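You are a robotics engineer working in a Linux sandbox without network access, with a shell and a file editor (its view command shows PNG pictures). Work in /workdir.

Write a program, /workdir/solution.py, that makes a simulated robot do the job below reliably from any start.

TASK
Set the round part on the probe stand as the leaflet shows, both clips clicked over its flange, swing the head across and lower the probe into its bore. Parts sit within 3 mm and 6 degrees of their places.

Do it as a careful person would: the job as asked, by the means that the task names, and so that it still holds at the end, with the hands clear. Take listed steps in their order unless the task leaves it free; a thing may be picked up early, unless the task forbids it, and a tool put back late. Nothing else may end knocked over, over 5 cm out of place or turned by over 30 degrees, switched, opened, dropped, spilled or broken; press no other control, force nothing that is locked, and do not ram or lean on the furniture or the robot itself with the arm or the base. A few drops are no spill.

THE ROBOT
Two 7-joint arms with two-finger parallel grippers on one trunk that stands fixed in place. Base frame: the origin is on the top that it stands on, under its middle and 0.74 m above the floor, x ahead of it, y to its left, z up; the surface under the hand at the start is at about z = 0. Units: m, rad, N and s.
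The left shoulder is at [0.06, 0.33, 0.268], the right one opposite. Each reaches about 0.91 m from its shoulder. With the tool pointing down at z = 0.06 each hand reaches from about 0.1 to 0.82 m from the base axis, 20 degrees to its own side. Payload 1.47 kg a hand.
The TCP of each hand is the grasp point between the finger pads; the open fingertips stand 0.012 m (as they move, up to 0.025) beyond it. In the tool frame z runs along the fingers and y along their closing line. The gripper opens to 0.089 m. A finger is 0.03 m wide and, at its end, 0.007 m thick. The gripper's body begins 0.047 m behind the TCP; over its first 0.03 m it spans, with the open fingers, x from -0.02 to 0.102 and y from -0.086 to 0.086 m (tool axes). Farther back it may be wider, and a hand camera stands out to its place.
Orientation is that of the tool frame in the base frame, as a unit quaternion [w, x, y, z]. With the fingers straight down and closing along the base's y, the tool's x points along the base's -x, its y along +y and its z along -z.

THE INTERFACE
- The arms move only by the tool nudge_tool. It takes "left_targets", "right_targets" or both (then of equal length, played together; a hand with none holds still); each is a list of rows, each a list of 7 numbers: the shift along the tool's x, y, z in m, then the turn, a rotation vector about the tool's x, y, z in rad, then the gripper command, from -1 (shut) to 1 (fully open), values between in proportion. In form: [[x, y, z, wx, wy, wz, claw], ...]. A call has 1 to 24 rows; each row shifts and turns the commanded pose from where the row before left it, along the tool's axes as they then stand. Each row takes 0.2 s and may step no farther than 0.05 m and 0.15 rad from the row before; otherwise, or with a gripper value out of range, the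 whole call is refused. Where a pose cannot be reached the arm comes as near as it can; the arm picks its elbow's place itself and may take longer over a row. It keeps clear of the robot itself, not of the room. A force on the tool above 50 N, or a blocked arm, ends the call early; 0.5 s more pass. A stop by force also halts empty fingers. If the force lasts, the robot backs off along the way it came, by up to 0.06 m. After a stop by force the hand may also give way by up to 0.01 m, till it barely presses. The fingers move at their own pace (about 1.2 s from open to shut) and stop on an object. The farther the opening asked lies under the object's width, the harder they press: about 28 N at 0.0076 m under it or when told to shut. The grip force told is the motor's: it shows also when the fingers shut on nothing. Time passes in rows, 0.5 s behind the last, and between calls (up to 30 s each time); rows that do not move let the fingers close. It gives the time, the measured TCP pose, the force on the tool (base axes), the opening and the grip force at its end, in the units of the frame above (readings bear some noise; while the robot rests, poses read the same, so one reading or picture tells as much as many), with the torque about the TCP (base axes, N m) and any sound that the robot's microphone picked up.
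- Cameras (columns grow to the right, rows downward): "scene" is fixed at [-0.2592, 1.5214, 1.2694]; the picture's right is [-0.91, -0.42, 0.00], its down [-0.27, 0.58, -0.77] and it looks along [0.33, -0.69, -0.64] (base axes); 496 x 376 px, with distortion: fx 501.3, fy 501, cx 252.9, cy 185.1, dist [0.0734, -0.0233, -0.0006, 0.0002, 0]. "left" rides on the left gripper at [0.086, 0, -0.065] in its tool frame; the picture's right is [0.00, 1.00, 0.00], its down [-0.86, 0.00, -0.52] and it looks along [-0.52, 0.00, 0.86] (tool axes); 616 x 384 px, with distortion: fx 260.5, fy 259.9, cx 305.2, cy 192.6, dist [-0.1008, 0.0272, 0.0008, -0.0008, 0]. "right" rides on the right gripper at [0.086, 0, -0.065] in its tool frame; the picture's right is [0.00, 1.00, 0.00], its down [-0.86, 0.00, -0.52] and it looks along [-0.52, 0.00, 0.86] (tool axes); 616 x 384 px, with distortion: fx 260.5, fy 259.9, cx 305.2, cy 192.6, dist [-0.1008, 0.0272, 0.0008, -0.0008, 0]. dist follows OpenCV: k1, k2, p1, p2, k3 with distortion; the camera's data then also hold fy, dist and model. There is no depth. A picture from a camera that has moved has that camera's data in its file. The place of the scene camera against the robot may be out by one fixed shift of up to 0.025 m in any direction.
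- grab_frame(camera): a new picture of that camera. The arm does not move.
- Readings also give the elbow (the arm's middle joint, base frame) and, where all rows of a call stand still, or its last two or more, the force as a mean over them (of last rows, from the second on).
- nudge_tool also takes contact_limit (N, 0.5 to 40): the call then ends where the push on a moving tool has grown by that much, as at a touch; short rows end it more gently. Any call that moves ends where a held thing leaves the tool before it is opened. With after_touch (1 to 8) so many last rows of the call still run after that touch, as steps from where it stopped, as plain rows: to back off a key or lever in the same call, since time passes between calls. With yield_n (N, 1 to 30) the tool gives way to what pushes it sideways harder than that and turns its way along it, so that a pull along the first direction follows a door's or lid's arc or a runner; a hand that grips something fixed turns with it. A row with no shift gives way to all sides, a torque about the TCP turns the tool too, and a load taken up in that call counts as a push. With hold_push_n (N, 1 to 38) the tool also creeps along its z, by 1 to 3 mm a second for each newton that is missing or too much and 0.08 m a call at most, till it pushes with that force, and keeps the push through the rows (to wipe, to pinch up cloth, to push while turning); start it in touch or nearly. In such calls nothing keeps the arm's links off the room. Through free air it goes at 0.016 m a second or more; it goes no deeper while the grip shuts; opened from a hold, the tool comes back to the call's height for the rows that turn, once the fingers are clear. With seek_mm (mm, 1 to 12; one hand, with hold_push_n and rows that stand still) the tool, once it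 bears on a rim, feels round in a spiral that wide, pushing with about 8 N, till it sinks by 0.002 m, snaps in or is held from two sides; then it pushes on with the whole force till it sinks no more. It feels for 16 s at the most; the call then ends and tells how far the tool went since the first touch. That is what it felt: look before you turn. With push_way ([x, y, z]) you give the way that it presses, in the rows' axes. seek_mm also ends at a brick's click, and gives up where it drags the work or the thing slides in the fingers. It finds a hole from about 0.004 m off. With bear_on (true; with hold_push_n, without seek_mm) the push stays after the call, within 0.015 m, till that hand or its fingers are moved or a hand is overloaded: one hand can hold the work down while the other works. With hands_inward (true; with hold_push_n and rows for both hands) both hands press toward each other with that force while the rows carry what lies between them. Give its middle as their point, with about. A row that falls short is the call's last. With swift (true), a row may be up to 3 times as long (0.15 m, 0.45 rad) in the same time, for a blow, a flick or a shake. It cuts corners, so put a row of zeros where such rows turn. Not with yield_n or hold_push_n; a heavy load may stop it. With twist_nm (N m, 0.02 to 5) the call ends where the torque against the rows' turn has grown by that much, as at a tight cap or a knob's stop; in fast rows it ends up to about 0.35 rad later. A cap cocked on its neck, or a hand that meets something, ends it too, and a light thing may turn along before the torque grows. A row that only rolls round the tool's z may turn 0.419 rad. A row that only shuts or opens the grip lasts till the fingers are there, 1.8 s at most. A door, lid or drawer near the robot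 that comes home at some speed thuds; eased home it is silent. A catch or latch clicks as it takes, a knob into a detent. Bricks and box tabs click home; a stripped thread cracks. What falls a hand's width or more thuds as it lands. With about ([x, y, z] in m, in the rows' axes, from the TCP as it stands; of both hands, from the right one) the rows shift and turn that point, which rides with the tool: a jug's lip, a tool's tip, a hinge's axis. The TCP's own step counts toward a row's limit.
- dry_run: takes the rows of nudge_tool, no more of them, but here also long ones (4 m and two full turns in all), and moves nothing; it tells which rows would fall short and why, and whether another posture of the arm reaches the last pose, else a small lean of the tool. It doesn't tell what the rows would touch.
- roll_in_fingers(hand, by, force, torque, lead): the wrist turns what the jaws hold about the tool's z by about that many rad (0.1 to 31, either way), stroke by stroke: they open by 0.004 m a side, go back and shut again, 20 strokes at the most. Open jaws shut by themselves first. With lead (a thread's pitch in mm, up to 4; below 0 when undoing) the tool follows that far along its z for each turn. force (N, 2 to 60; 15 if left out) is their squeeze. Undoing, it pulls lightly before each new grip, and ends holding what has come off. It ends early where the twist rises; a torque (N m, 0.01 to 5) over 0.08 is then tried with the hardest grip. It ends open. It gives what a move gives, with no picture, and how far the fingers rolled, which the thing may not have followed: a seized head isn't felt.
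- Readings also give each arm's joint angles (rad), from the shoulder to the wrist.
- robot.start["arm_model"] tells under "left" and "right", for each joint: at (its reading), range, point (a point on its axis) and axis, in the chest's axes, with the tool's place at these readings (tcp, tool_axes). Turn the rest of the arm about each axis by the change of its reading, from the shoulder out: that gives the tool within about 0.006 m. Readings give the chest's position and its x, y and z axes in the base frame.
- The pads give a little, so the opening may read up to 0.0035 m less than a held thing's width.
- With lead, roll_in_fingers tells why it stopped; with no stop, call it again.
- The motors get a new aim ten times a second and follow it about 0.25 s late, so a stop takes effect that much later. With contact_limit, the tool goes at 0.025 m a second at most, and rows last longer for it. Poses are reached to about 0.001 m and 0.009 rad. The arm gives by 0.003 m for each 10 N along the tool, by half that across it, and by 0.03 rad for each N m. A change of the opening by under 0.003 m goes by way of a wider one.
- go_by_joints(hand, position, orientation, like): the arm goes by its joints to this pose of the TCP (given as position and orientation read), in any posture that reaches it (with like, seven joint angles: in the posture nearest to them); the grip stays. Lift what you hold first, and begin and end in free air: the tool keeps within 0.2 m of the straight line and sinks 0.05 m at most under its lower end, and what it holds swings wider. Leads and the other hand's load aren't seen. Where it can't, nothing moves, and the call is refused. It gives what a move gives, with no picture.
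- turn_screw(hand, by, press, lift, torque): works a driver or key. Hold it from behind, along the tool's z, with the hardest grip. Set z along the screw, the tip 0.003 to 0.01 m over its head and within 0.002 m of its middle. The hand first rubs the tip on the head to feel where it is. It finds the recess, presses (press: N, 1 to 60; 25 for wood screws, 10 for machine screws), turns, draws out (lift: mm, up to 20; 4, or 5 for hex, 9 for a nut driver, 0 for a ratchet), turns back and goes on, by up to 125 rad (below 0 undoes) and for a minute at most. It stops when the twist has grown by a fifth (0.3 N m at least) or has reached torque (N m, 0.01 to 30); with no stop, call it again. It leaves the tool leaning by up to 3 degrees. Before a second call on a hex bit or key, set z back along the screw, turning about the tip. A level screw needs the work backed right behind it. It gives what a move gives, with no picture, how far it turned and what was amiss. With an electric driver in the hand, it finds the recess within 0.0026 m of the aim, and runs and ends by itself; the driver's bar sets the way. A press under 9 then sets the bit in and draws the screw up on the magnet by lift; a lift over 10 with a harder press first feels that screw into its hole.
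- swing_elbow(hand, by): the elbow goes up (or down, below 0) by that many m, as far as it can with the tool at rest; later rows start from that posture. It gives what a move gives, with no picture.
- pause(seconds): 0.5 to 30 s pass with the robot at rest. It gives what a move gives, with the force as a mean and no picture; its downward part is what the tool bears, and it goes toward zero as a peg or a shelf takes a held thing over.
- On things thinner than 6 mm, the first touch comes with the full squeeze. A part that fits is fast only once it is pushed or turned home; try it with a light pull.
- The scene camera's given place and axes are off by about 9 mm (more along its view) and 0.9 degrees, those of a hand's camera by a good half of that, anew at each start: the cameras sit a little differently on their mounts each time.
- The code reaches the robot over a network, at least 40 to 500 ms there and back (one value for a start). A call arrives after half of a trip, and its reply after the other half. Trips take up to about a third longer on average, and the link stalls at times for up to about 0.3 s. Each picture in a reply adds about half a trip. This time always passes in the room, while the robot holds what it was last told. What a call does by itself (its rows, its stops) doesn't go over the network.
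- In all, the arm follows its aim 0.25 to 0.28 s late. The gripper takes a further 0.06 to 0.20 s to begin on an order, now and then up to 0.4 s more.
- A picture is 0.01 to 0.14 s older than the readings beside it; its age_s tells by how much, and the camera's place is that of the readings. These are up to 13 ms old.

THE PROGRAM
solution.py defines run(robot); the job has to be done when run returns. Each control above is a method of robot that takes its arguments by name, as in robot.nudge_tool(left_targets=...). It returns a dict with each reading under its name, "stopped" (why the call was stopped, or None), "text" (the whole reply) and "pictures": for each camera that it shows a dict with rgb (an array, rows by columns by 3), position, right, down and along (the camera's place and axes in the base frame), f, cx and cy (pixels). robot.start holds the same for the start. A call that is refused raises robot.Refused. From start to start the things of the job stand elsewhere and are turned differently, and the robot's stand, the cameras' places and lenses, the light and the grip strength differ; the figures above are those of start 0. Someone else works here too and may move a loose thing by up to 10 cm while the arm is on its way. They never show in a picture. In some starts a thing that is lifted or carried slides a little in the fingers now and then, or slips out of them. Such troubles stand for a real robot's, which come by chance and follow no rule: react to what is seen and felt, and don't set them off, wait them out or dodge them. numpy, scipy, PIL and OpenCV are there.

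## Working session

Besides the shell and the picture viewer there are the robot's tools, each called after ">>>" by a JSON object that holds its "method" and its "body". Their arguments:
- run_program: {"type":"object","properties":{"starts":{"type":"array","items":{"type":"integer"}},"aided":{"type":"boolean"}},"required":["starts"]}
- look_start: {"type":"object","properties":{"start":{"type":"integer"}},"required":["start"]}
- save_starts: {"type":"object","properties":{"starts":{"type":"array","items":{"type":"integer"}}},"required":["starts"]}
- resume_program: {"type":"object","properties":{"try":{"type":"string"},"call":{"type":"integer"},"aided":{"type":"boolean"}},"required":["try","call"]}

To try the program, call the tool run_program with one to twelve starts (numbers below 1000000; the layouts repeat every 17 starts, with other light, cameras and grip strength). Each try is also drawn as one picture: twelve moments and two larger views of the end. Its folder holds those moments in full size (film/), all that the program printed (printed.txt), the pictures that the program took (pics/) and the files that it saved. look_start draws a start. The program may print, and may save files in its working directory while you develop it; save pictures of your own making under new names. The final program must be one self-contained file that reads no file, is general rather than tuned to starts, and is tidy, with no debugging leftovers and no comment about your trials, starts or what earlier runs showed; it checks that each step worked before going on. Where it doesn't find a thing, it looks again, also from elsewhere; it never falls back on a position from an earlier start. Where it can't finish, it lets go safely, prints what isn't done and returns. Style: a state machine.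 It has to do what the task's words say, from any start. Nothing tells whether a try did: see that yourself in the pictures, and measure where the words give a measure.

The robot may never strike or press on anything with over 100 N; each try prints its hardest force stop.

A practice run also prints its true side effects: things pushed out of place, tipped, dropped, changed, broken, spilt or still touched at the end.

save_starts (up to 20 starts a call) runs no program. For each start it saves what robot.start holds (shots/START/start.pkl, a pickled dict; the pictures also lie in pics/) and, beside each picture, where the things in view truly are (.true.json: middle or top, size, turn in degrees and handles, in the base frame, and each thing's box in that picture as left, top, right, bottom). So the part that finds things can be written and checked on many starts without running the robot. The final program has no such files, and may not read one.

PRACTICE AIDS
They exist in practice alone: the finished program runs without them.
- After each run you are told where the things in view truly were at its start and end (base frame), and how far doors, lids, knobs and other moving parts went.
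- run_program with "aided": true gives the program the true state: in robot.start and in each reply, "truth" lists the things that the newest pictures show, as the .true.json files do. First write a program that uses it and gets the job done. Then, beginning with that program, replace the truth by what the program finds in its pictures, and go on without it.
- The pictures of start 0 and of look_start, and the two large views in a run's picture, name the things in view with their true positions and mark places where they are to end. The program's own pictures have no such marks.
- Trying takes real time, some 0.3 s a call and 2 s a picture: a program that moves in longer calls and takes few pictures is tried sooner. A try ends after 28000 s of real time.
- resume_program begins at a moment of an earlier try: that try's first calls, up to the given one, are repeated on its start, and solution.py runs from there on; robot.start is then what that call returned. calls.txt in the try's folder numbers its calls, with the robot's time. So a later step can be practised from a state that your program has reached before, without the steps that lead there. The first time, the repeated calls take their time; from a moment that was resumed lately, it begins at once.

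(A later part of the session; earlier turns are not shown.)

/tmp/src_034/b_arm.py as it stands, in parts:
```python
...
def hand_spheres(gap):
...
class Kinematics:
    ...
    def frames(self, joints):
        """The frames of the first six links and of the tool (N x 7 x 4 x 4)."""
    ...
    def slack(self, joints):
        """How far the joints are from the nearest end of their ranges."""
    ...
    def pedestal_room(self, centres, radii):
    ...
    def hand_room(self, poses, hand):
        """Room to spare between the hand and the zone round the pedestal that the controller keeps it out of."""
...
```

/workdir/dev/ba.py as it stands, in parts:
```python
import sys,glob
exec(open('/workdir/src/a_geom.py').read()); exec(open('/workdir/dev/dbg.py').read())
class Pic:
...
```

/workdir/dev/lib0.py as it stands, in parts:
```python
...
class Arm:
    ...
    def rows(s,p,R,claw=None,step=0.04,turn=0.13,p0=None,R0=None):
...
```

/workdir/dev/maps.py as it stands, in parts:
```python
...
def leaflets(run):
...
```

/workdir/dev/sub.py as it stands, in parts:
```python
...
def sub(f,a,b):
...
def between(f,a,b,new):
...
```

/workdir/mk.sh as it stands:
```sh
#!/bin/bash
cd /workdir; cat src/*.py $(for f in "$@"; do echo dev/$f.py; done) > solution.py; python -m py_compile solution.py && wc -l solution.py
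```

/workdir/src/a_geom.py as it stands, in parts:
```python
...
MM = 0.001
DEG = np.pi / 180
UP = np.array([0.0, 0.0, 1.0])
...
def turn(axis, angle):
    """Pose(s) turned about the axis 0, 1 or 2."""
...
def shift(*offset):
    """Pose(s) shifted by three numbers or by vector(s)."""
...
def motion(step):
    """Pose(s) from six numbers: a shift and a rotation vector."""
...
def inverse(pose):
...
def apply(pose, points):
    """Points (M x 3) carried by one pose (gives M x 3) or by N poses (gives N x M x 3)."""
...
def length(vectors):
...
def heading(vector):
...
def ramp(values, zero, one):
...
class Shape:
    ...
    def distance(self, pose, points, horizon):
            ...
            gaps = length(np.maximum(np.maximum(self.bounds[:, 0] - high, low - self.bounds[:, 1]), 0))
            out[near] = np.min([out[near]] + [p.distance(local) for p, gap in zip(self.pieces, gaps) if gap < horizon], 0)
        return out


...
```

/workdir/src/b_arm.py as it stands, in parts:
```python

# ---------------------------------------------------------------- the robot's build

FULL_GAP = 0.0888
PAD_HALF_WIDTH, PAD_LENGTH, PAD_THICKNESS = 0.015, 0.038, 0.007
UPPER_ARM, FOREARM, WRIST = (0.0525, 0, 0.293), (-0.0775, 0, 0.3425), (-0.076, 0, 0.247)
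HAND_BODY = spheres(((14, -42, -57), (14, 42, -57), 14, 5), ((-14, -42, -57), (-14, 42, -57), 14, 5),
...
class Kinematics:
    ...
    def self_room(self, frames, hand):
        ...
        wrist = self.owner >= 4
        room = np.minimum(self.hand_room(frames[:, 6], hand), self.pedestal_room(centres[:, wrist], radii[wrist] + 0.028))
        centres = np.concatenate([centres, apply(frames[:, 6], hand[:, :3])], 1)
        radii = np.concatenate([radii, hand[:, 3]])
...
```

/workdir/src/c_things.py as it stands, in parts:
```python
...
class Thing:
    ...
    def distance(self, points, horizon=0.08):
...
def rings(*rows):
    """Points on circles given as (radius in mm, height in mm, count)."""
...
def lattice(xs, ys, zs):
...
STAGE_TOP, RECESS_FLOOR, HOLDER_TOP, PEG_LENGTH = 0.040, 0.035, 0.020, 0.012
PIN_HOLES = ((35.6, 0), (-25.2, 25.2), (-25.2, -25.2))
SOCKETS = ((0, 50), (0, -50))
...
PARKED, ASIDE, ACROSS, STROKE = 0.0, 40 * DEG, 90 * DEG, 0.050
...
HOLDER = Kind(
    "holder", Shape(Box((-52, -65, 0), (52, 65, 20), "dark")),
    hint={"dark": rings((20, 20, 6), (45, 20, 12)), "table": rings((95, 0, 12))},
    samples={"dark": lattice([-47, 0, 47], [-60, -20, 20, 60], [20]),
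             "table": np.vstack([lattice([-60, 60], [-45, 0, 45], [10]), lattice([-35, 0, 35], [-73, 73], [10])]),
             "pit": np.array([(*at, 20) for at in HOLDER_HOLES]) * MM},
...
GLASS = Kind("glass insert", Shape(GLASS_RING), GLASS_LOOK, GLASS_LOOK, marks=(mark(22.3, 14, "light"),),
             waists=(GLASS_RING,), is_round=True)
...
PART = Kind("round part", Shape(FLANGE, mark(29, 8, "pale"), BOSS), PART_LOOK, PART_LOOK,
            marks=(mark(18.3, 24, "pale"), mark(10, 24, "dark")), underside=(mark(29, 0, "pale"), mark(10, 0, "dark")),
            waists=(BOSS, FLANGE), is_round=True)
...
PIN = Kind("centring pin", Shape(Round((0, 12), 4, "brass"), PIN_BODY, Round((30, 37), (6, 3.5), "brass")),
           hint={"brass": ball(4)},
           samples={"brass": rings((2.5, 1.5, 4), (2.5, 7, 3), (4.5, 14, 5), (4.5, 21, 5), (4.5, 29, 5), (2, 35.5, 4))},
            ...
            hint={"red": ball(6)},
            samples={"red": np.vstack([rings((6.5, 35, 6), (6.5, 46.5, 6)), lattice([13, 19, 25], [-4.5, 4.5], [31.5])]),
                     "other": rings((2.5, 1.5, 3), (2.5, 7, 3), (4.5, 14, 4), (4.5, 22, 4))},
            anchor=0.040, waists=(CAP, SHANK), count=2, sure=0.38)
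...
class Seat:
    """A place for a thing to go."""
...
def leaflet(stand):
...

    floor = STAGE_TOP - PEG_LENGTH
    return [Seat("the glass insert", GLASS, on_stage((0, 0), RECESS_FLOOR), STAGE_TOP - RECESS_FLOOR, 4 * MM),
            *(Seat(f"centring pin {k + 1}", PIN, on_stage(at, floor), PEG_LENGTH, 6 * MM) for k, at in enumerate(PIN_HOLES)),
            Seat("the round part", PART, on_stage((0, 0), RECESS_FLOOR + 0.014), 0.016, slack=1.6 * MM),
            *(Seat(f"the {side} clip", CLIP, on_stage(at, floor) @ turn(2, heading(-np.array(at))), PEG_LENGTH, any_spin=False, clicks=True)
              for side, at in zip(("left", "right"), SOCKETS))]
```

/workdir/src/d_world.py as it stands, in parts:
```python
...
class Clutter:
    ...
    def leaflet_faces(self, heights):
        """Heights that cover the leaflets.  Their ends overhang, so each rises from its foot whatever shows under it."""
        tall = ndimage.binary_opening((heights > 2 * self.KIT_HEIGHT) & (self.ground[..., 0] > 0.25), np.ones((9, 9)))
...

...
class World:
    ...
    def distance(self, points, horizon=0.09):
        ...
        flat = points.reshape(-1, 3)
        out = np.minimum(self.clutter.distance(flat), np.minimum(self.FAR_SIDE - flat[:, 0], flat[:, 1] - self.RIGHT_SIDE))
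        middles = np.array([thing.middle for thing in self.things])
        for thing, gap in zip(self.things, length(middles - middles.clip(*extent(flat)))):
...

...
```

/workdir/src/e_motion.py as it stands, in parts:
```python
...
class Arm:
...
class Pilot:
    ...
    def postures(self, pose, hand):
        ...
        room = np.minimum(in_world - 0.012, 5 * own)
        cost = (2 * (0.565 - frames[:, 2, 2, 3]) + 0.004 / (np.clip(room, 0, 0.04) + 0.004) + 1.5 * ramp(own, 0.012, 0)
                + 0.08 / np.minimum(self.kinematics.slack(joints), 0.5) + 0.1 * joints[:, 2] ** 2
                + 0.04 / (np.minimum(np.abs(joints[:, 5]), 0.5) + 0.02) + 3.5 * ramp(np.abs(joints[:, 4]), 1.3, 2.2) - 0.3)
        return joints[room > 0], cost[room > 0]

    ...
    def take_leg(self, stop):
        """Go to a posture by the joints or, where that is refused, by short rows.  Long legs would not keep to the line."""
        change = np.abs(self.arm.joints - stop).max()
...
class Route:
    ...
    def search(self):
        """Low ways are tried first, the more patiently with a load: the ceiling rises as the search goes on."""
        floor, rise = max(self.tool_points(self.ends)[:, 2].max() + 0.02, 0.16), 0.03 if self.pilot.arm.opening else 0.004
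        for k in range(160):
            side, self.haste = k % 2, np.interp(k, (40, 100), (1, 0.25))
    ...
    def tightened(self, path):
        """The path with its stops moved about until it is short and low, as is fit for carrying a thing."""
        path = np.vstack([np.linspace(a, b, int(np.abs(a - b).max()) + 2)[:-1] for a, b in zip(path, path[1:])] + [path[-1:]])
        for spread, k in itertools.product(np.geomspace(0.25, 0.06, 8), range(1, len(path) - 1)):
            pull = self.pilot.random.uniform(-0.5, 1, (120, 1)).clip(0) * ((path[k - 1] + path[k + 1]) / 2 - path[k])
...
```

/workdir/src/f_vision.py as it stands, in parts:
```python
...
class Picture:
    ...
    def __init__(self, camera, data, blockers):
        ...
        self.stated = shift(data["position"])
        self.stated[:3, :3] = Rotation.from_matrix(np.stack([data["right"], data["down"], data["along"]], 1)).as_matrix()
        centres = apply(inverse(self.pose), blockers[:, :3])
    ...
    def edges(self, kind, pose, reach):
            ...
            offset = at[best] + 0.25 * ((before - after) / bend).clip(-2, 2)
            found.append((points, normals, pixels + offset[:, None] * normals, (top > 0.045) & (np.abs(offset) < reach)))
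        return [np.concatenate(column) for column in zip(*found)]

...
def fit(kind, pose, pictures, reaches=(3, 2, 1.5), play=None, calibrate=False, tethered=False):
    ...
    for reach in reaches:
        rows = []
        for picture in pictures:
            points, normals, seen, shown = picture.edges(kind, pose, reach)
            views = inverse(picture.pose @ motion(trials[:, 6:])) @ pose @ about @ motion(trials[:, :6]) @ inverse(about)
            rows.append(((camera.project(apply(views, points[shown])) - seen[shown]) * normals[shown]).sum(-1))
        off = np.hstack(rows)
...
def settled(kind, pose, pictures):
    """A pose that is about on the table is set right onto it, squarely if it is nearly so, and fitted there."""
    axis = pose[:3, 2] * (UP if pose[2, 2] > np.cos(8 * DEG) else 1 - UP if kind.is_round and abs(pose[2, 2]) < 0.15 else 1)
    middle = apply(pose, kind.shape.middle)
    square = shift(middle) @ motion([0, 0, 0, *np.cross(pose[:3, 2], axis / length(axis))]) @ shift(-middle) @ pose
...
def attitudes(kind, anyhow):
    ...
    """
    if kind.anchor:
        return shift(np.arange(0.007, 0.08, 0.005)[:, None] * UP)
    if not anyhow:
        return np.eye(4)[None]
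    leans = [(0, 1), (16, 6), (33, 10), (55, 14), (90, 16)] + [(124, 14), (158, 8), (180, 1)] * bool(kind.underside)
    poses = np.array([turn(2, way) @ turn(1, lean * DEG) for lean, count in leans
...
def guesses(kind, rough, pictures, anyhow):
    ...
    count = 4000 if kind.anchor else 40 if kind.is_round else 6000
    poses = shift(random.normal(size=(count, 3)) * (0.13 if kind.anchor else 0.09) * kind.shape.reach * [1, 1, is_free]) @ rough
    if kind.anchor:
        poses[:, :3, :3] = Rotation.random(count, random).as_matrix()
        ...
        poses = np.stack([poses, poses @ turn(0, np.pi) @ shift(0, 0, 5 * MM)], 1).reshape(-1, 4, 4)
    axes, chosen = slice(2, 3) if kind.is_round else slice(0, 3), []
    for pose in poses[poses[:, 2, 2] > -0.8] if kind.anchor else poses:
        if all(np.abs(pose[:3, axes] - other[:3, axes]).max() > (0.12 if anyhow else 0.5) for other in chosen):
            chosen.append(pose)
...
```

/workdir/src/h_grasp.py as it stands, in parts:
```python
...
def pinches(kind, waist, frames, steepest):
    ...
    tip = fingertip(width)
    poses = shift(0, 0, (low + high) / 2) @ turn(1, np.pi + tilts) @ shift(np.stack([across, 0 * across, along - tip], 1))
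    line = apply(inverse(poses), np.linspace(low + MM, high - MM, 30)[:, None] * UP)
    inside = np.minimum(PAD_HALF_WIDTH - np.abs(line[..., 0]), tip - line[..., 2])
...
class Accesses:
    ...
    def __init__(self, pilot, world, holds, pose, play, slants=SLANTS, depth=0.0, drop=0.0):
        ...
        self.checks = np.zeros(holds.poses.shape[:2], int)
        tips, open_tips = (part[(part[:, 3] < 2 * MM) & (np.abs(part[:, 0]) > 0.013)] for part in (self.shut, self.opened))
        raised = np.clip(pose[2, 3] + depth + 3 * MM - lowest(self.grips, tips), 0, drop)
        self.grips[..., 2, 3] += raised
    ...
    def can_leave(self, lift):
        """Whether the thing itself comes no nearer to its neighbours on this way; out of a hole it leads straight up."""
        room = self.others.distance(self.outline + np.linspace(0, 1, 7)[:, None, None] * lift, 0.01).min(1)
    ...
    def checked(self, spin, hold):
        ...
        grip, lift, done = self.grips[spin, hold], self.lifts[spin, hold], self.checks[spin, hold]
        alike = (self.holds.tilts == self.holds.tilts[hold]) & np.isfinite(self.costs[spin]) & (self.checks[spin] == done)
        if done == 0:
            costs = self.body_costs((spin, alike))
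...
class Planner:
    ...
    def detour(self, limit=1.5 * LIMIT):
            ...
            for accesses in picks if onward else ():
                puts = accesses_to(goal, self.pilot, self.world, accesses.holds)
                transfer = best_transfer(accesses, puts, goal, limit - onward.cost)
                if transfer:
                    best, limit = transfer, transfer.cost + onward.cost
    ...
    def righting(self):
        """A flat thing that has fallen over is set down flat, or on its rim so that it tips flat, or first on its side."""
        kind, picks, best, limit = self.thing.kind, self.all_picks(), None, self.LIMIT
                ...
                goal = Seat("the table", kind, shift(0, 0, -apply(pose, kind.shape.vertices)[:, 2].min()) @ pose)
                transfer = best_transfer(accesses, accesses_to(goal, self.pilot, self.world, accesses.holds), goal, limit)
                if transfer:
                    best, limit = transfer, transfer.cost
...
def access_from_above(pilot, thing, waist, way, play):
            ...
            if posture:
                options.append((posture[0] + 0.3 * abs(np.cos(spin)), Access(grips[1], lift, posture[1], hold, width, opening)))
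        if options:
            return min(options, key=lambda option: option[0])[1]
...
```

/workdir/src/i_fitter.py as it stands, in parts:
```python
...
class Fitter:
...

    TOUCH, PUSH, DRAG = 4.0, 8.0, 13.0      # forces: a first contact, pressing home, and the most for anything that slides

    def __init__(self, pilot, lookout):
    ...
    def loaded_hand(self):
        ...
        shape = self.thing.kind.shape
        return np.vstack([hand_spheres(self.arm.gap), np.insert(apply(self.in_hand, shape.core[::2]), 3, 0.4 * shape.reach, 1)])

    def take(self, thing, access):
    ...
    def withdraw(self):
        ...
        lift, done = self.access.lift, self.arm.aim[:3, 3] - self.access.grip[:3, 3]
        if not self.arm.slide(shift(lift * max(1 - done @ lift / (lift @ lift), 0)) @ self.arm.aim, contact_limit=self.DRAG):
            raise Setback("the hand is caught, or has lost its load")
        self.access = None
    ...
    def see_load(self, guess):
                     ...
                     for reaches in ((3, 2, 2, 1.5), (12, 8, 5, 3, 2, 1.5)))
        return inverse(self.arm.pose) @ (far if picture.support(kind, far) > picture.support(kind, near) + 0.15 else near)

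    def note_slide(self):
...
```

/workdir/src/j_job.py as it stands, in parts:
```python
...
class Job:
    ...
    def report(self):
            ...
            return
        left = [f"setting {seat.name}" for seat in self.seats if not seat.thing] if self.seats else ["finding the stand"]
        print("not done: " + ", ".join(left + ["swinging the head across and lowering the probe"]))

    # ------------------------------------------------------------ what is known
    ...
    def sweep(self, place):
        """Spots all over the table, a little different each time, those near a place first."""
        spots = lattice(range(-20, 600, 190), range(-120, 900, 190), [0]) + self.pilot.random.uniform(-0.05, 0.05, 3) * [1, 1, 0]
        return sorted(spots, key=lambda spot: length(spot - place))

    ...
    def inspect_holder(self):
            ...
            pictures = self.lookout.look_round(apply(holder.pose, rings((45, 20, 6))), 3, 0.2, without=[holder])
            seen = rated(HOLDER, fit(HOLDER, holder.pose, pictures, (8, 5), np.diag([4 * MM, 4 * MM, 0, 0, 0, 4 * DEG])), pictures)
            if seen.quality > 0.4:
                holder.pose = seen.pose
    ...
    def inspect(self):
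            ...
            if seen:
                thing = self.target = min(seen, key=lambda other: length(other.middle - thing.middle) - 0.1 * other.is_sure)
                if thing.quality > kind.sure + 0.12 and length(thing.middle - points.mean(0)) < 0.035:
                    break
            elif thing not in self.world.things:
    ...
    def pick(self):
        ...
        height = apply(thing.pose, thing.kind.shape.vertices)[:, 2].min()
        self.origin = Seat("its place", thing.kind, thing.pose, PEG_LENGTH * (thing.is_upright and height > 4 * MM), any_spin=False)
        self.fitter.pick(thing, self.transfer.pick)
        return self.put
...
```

```bash
cd /workdir; cat > t.py <<'E'
exec(open('/workdir/dev/sub.py').read())
sub('a_geom.py','''            out[near] = np.min([out[near]] + [p.distance(local) for p, gap in zip(self.pieces, gaps) if gap < horizon], 0)
''','''            distances = [piece.distance(local) for piece, gap in zip(self.pieces, gaps) if gap < horizon]
            out[near] = np.min([out[near], *distances], 0)
''')
sub('b_arm.py','\n# ---------------------------------------------------------------- the robot\'s build','\n\n# ---------------------------------------------------------------- the robot\'s build')
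sub('b_arm.py','''FULL_GAP = 0.0888
PAD_HALF_WIDTH, PAD_LENGTH, PAD_THICKNESS = 0.015, 0.038, 0.007
''','''FULL_GAP, PAD_HALF_WIDTH = 0.0888, 0.015
''')
sub('b_arm.py','''self.hand_room(frames[:, 6], hand), self.pedestal_room(centres[:, wrist]''','''self.hand_room(frames[:, 6], hand),
                          self.pedestal_room(centres[:, wrist]''')
sub('c_things.py','''rings((6.5, 35, 6), (6.5, 46.5, 6)), lattice(''','''rings((6.5, 35, 6), (6.5, 46.5, 6)),
                                       lattice(''')
between('c_things.py','    floor = STAGE_TOP - PEG_LENGTH\n','slack=1.6','''    floor = STAGE_TOP - PEG_LENGTH
    glass = Seat("the glass insert", GLASS, on_stage((0, 0), RECESS_FLOOR), STAGE_TOP - RECESS_FLOOR, 4 * MM)
    pins = [Seat(f"centring pin {number}", PIN, on_stage(at, floor), PEG_LENGTH, 6 * MM)
            for number, at in enumerate(PIN_HOLES, 1)]
    part = Seat("the round part", PART, on_stage((0, 0), RECESS_FLOOR + 0.014), 0.016, ''')
s=open('/workdir/src/c_things.py').read(); i=s.index('slack=1.6'); open('/workdir/src/c_things.py','w').write(s[:i]+'''slack=1.6 * MM)
    clips = [Seat(f"the {side} clip", CLIP, on_stage(at, floor) @ turn(2, heading(-np.array(at))), PEG_LENGTH,
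                  any_spin=False, clicks=True) for side, at in zip(("left", "right"), SOCKETS)]
    return [glass, *pins, part, *clips]
''')
sub('d_world.py','"""Heights that cover the leaflets.  Their ends overhang, so each rises from its foot whatever shows under it."""','"""Heights that cover the leaflets.  Each rises from its foot, whatever shows under its overhanging ends."""')
sub('d_world.py','''        out = np.minimum(self.clutter.distance(flat), np.minimum(self.FAR_SIDE - flat[:, 0], flat[:, 1] - self.RIGHT_SIDE))
''','''        sides = np.minimum(self.FAR_SIDE - flat[:, 0], flat[:, 1] - self.RIGHT_SIDE)
        out = np.minimum(self.clutter.distance(flat), sides)
''')
between('e_motion.py','        cost = (2 * (0.565','        return joints[room > 0]','''        tight = 0.004 / (np.clip(room, 0, 0.04) + 0.004) + 1.5 * ramp(own, 0.012, 0)
        strained = 0.08 / np.minimum(self.kinematics.slack(joints), 0.5) + 0.1 * joints[:, 2] ** 2
        wrist = 0.04 / (np.minimum(np.abs(joints[:, 5]), 0.5) + 0.02) + 3.5 * ramp(np.abs(joints[:, 4]), 1.3, 2.2)
        cost = 2 * (0.415 - frames[:, 2, 2, 3]) + tight + strained + wrist
''')
sub('e_motion.py','"""Go to a posture by the joints or, where that is refused, by short rows.  Long legs would not keep to the line."""','"""Go to a posture by the joints or, where that is refused, by rows; tells whether the leg was short enough."""')
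sub('e_motion.py','''        floor, rise = max(self.tool_points(self.ends)[:, 2].max() + 0.02, 0.16), 0.03 if self.pilot.arm.opening else 0.004
''','''        floor = max(self.tool_points(self.ends)[:, 2].max() + 0.02, 0.16)
        rise = 0.03 if self.pilot.arm.opening else 0.004
''')
sub('e_motion.py','''        path = np.vstack([np.linspace(a, b, int(np.abs(a - b).max()) + 2)[:-1] for a, b in zip(path, path[1:])] + [path[-1:]])
''','''        legs = [np.linspace(a, b, int(np.abs(a - b).max()) + 2)[:-1] for a, b in zip(path, path[1:])]
        path = np.vstack([*legs, path[-1:]])
''')
sub('f_vision.py','''Rotation.from_matrix(np.stack([data["right"], data["down"], data["along"]], 1)).as_matrix()''','''Rotation.from_matrix([data["right"], data["down"], data["along"]]).inv().as_matrix()''')
sub('f_vision.py','''            found.append((points, normals, pixels + offset[:, None] * normals, (top > 0.045) & (np.abs(offset) < reach)))
''','''            shown = (top > 0.045) & (np.abs(offset) < reach)
            found.append((points, normals, pixels + offset[:, None] * normals, shown))
''')
sub('f_vision.py','''        rows = []
        for picture in pictures:
            points, normals, seen, shown = picture.edges(kind, pose, reach)
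            views = inverse(picture.pose @ motion(trials[:, 6:])) @ pose @ about @ motion(trials[:, :6]) @ inverse(about)
''','''        rows, moved = [], pose @ about @ motion(trials[:, :6]) @ inverse(about)
        for picture in pictures:
            points, normals, seen, shown = picture.edges(kind, pose, reach)
            views = inverse(picture.pose @ motion(trials[:, 6:])) @ moved
''')
sub('f_vision.py','''    axis = pose[:3, 2] * (UP if pose[2, 2] > np.cos(8 * DEG) else 1 - UP if kind.is_round and abs(pose[2, 2]) < 0.15 else 1)
''','''    stands, lies = pose[2, 2] > np.cos(8 * DEG), kind.is_round and abs(pose[2, 2]) < 0.15
    axis = pose[:3, 2] * (UP if stands else 1 - UP if lies else 1)
''')
sub('f_vision.py','''    poses = shift(random.normal(size=(count, 3)) * (0.13 if kind.anchor else 0.09) * kind.shape.reach * [1, 1, is_free]) @ rough
''','''    spread = (0.13 if kind.anchor else 0.09) * kind.shape.reach
    poses = shift(random.normal(size=(count, 3)) * spread * [1, 1, is_free]) @ rough
''')
sub('f_vision.py','''    axes, chosen = slice(2, 3) if kind.is_round else slice(0, 3), []
    for pose in poses[poses[:, 2, 2] > -0.8] if kind.anchor else poses:
''','''    if kind.anchor:
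        poses = poses[poses[:, 2, 2] > -0.8]    # a peg does not stand on its head
    axes, chosen = slice(2, 3) if kind.is_round else slice(0, 3), []
    for pose in poses:
''')
sub('h_grasp.py','''    poses = shift(0, 0, (low + high) / 2) @ turn(1, np.pi + tilts) @ shift(np.stack([across, 0 * across, along - tip], 1))
''','''    offsets = np.stack([across, 0 * across, along - tip], 1)
    poses = shift(0, 0, (low + high) / 2) @ turn(1, np.pi + tilts) @ shift(offsets)
''')
sub('h_grasp.py','''> 0.013)] for part in (self.shut, self.opened))''','''> 0.013)]
                           for part in (self.shut, self.opened))''')
sub('h_grasp.py','"""Whether the thing itself comes no nearer to its neighbours on this way; out of a hole it leads straight up."""','"""Whether the thing comes no nearer to its neighbours on this way; out of a hole it must lead straight up."""')
sub('h_grasp.py','''        alike = (self.holds.tilts == self.holds.tilts[hold]) & np.isfinite(self.costs[spin]) & (self.checks[spin] == done)
''','''        alike = (self.holds.tilts == self.holds.tilts[hold]) & (self.checks[spin] == done)
        alike &= np.isfinite(self.costs[spin])
''')
sub('h_grasp.py','"""A flat thing that has fallen over is set down flat, or on its rim so that it tips flat, or first on its side."""','"""A flat thing that has tipped is set down flat, or on its rim so that it tips flat, or first on its side."""')
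sub('h_grasp.py','''                transfer = best_transfer(accesses, accesses_to(goal, self.pilot, self.world, accesses.holds), goal, limit)
''','''                puts = accesses_to(goal, self.pilot, self.world, accesses.holds)
                transfer = best_transfer(accesses, puts, goal, limit)
''')
sub('h_grasp.py','''                options.append((posture[0] + 0.3 * abs(np.cos(spin)), Access(grips[1], lift, posture[1], hold, width, opening)))
''','''                access = Access(grips[1], lift, posture[1], hold, width, opening)
                options.append((posture[0] + 0.3 * abs(np.cos(spin)), access))
''')
sub('i_fitter.py','''    TOUCH, PUSH, DRAG = 4.0, 8.0, 13.0      # forces: a first contact, pressing home, and the most for anything that slides
''','''    TOUCH = 4.0     # the force of a first contact
    PUSH = 8.0      # the force for feeling a thing into its hole
    DRAG = 13.0     # the most for anything that slides
''')
sub('i_fitter.py','''        return np.vstack([hand_spheres(self.arm.gap), np.insert(apply(self.in_hand, shape.core[::2]), 3, 0.4 * shape.reach, 1)])
''','''        load = np.insert(apply(self.in_hand, shape.core[::2]), 3, 0.4 * shape.reach, 1)
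        return np.vstack([hand_spheres(self.arm.gap), load])
''')
sub('i_fitter.py','''        if not self.arm.slide(shift(lift * max(1 - done @ lift / (lift @ lift), 0)) @ self.arm.aim, contact_limit=self.DRAG):
''','''        rest = lift * max(1 - done @ lift / (lift @ lift), 0)
        if not self.arm.slide(shift(rest) @ self.arm.aim, contact_limit=self.DRAG):
''')
sub('i_fitter.py','''        return inverse(self.arm.pose) @ (far if picture.support(kind, far) > picture.support(kind, near) + 0.15 else near)
''','''        has_slid_far = picture.support(kind, far) > picture.support(kind, near) + 0.15
        return inverse(self.arm.pose) @ (far if has_slid_far else near)
''')
sub('j_job.py','''        left = [f"setting {seat.name}" for seat in self.seats if not seat.thing] if self.seats else ["finding the stand"]
        print("not done: " + ", ".join(left + ["swinging the head across and lowering the probe"]))
''','''        left = [] if self.stand else ["finding the stand", "setting and clipping the part"]
        left += [f"setting {seat.name}" for seat in self.seats if not seat.thing]
        left += [] if self.stand and abs(self.head_state()[0] - ACROSS) < 2 * DEG else ["swinging the head across"]
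        print("not done: " + ", ".join(left + ["lowering the probe"]))
''')
sub('j_job.py','''        spots = lattice(range(-20, 600, 190), range(-120, 900, 190), [0]) + self.pilot.random.uniform(-0.05, 0.05, 3) * [1, 1, 0]
''','''        offset = self.pilot.random.uniform(-0.05, 0.05, 3) * [1, 1, 0]
        spots = lattice(range(-20, 600, 190), range(-120, 900, 190), [0]) + offset
''')
sub('j_job.py','''            seen = rated(HOLDER, fit(HOLDER, holder.pose, pictures, (8, 5), np.diag([4 * MM, 4 * MM, 0, 0, 0, 4 * DEG])), pictures)
''','''            play = np.diag([4 * MM, 4 * MM, 0, 0, 0, 4 * DEG])
            seen = rated(HOLDER, fit(HOLDER, holder.pose, pictures, (8, 5), play), pictures)
''')
sub('j_job.py','''                thing = self.target = min(seen, key=lambda other: length(other.middle - thing.middle) - 0.1 * other.is_sure)
''','''                self.target = min(seen, key=lambda other: length(other.middle - thing.middle) - 0.1 * other.is_sure)
                thing = self.target
''')
sub('j_job.py','''        self.origin = Seat("its place", thing.kind, thing.pose, PEG_LENGTH * (thing.is_upright and height > 4 * MM), any_spin=False)
''','''        is_in_hole = thing.is_upright and height > 4 * MM
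        self.origin = Seat("its place", thing.kind, thing.pose, PEG_LENGTH * is_in_hole, any_spin=False)
''')
E
python t.py; ./mk.sh; awk 'length>120{print FILENAME":"FNR": "$0}' src/*.py; grep -n -B3 '^# -----' solution.py | head -70 | grep -c '^[0-9]*-$'; sed -n 160,180p src/c_things.py; export OMP_NUM_THREADS=1; timeout 500 python dev/routes.py 0 2>&1 | tail -12 | cut -c1-200
```

```text
2196 solution.py
20

def holes_of(holder, kind):
    return [Seat("the holder", kind, holder.pose @ shift(x * MM, y * MM, HOLDER_TOP - PEG_LENGTH), PEG_LENGTH, 6 * MM)
            for x, y in HOLDER_HOLES]


def leaflet(stand):
    """The seats on the stand, in the order in which the leaflet fills them."""
    def on_stage(at, z):
        return stand @ shift(at[0] * MM, at[1] * MM, z)

    floor = STAGE_TOP - PEG_LENGTH
    glass = Seat("the glass insert", GLASS, on_stage((0, 0), RECESS_FLOOR), STAGE_TOP - RECESS_FLOOR, 4 * MM)
    pins = [Seat(f"centring pin {number}", PIN, on_stage(at, floor), PEG_LENGTH, 6 * MM)
            for number, at in enumerate(PIN_HOLES, 1)]
    part = Seat("the round part", PART, on_stage((0, 0), RECESS_FLOOR + 0.014), 0.016, slack=1.6 * MM)
    clips = [Seat(f"the {side} clip", CLIP, on_stage(at, floor) @ turn(2, heading(-np.array(at))), PEG_LENGTH,
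                  any_spin=False, clicks=True) for side, at in zip(("left", "right"), SOCKETS)]
    return [glass, *pins, part, *clips]
 | clT5 | clH5 | clS3 | clH4 | clS2 [68s]
4 glS2 | ceS2 | ceS1 | ceS1 | roS2 | clH7 | clS2 | clH6 | clS2 [36s]
6 glS3 | ceS3 | ceS2 | ceS2 | ro@S2 z283 +598
     [-1.   0.2  0.6  2.3 -0.4  1.2 -0.4][354. 500.  40.] [ 0.2 -0.6  0.1  2.9 -0.4  1.2 -0.8][265. 368.  89.]
 | clT3 | clH4 | clS3 | clT5 | clS2 [52s]
8 ceS1 | ceS5 | ceT13F | ceS4 | roS2 | clT2 | clS4 | clH5 | clS2 [32s]
11 glS2 | ceS2 | ceS1 | ceS1 | roS3 | clT2 | clS4 | clH5 | clS2 [21s]
13 glT12 | glS2 | ceS2 | ceS7 | ceS7 | roS1 | clH5 | clS3 | clT1 | clH4 | clS2 [48s]
15 glS2 | ceS2 | ceS1 | ceS2 | ro@S2 z269 +580
     [-0.6  0.5 -0.   1.8 -0.3  1.3 -0.4][389. 647.  40.] [-0.2 -0.6 -0.2  2.9 -0.8  0.9 -1.2][264. 519.  89.]
 | clH7 | clS2 | clH5 | clS2 [52s]
79 z [118. 136. 157. 324.] extra [ 48.  82. 138. 844.] rad [1.7 2.3 3.3 5.4] cpu [0.5 1.4 4. ]
```

```bash
cd /workdir; ./mk.sh hook trace
```

```text
2302 solution.py
```

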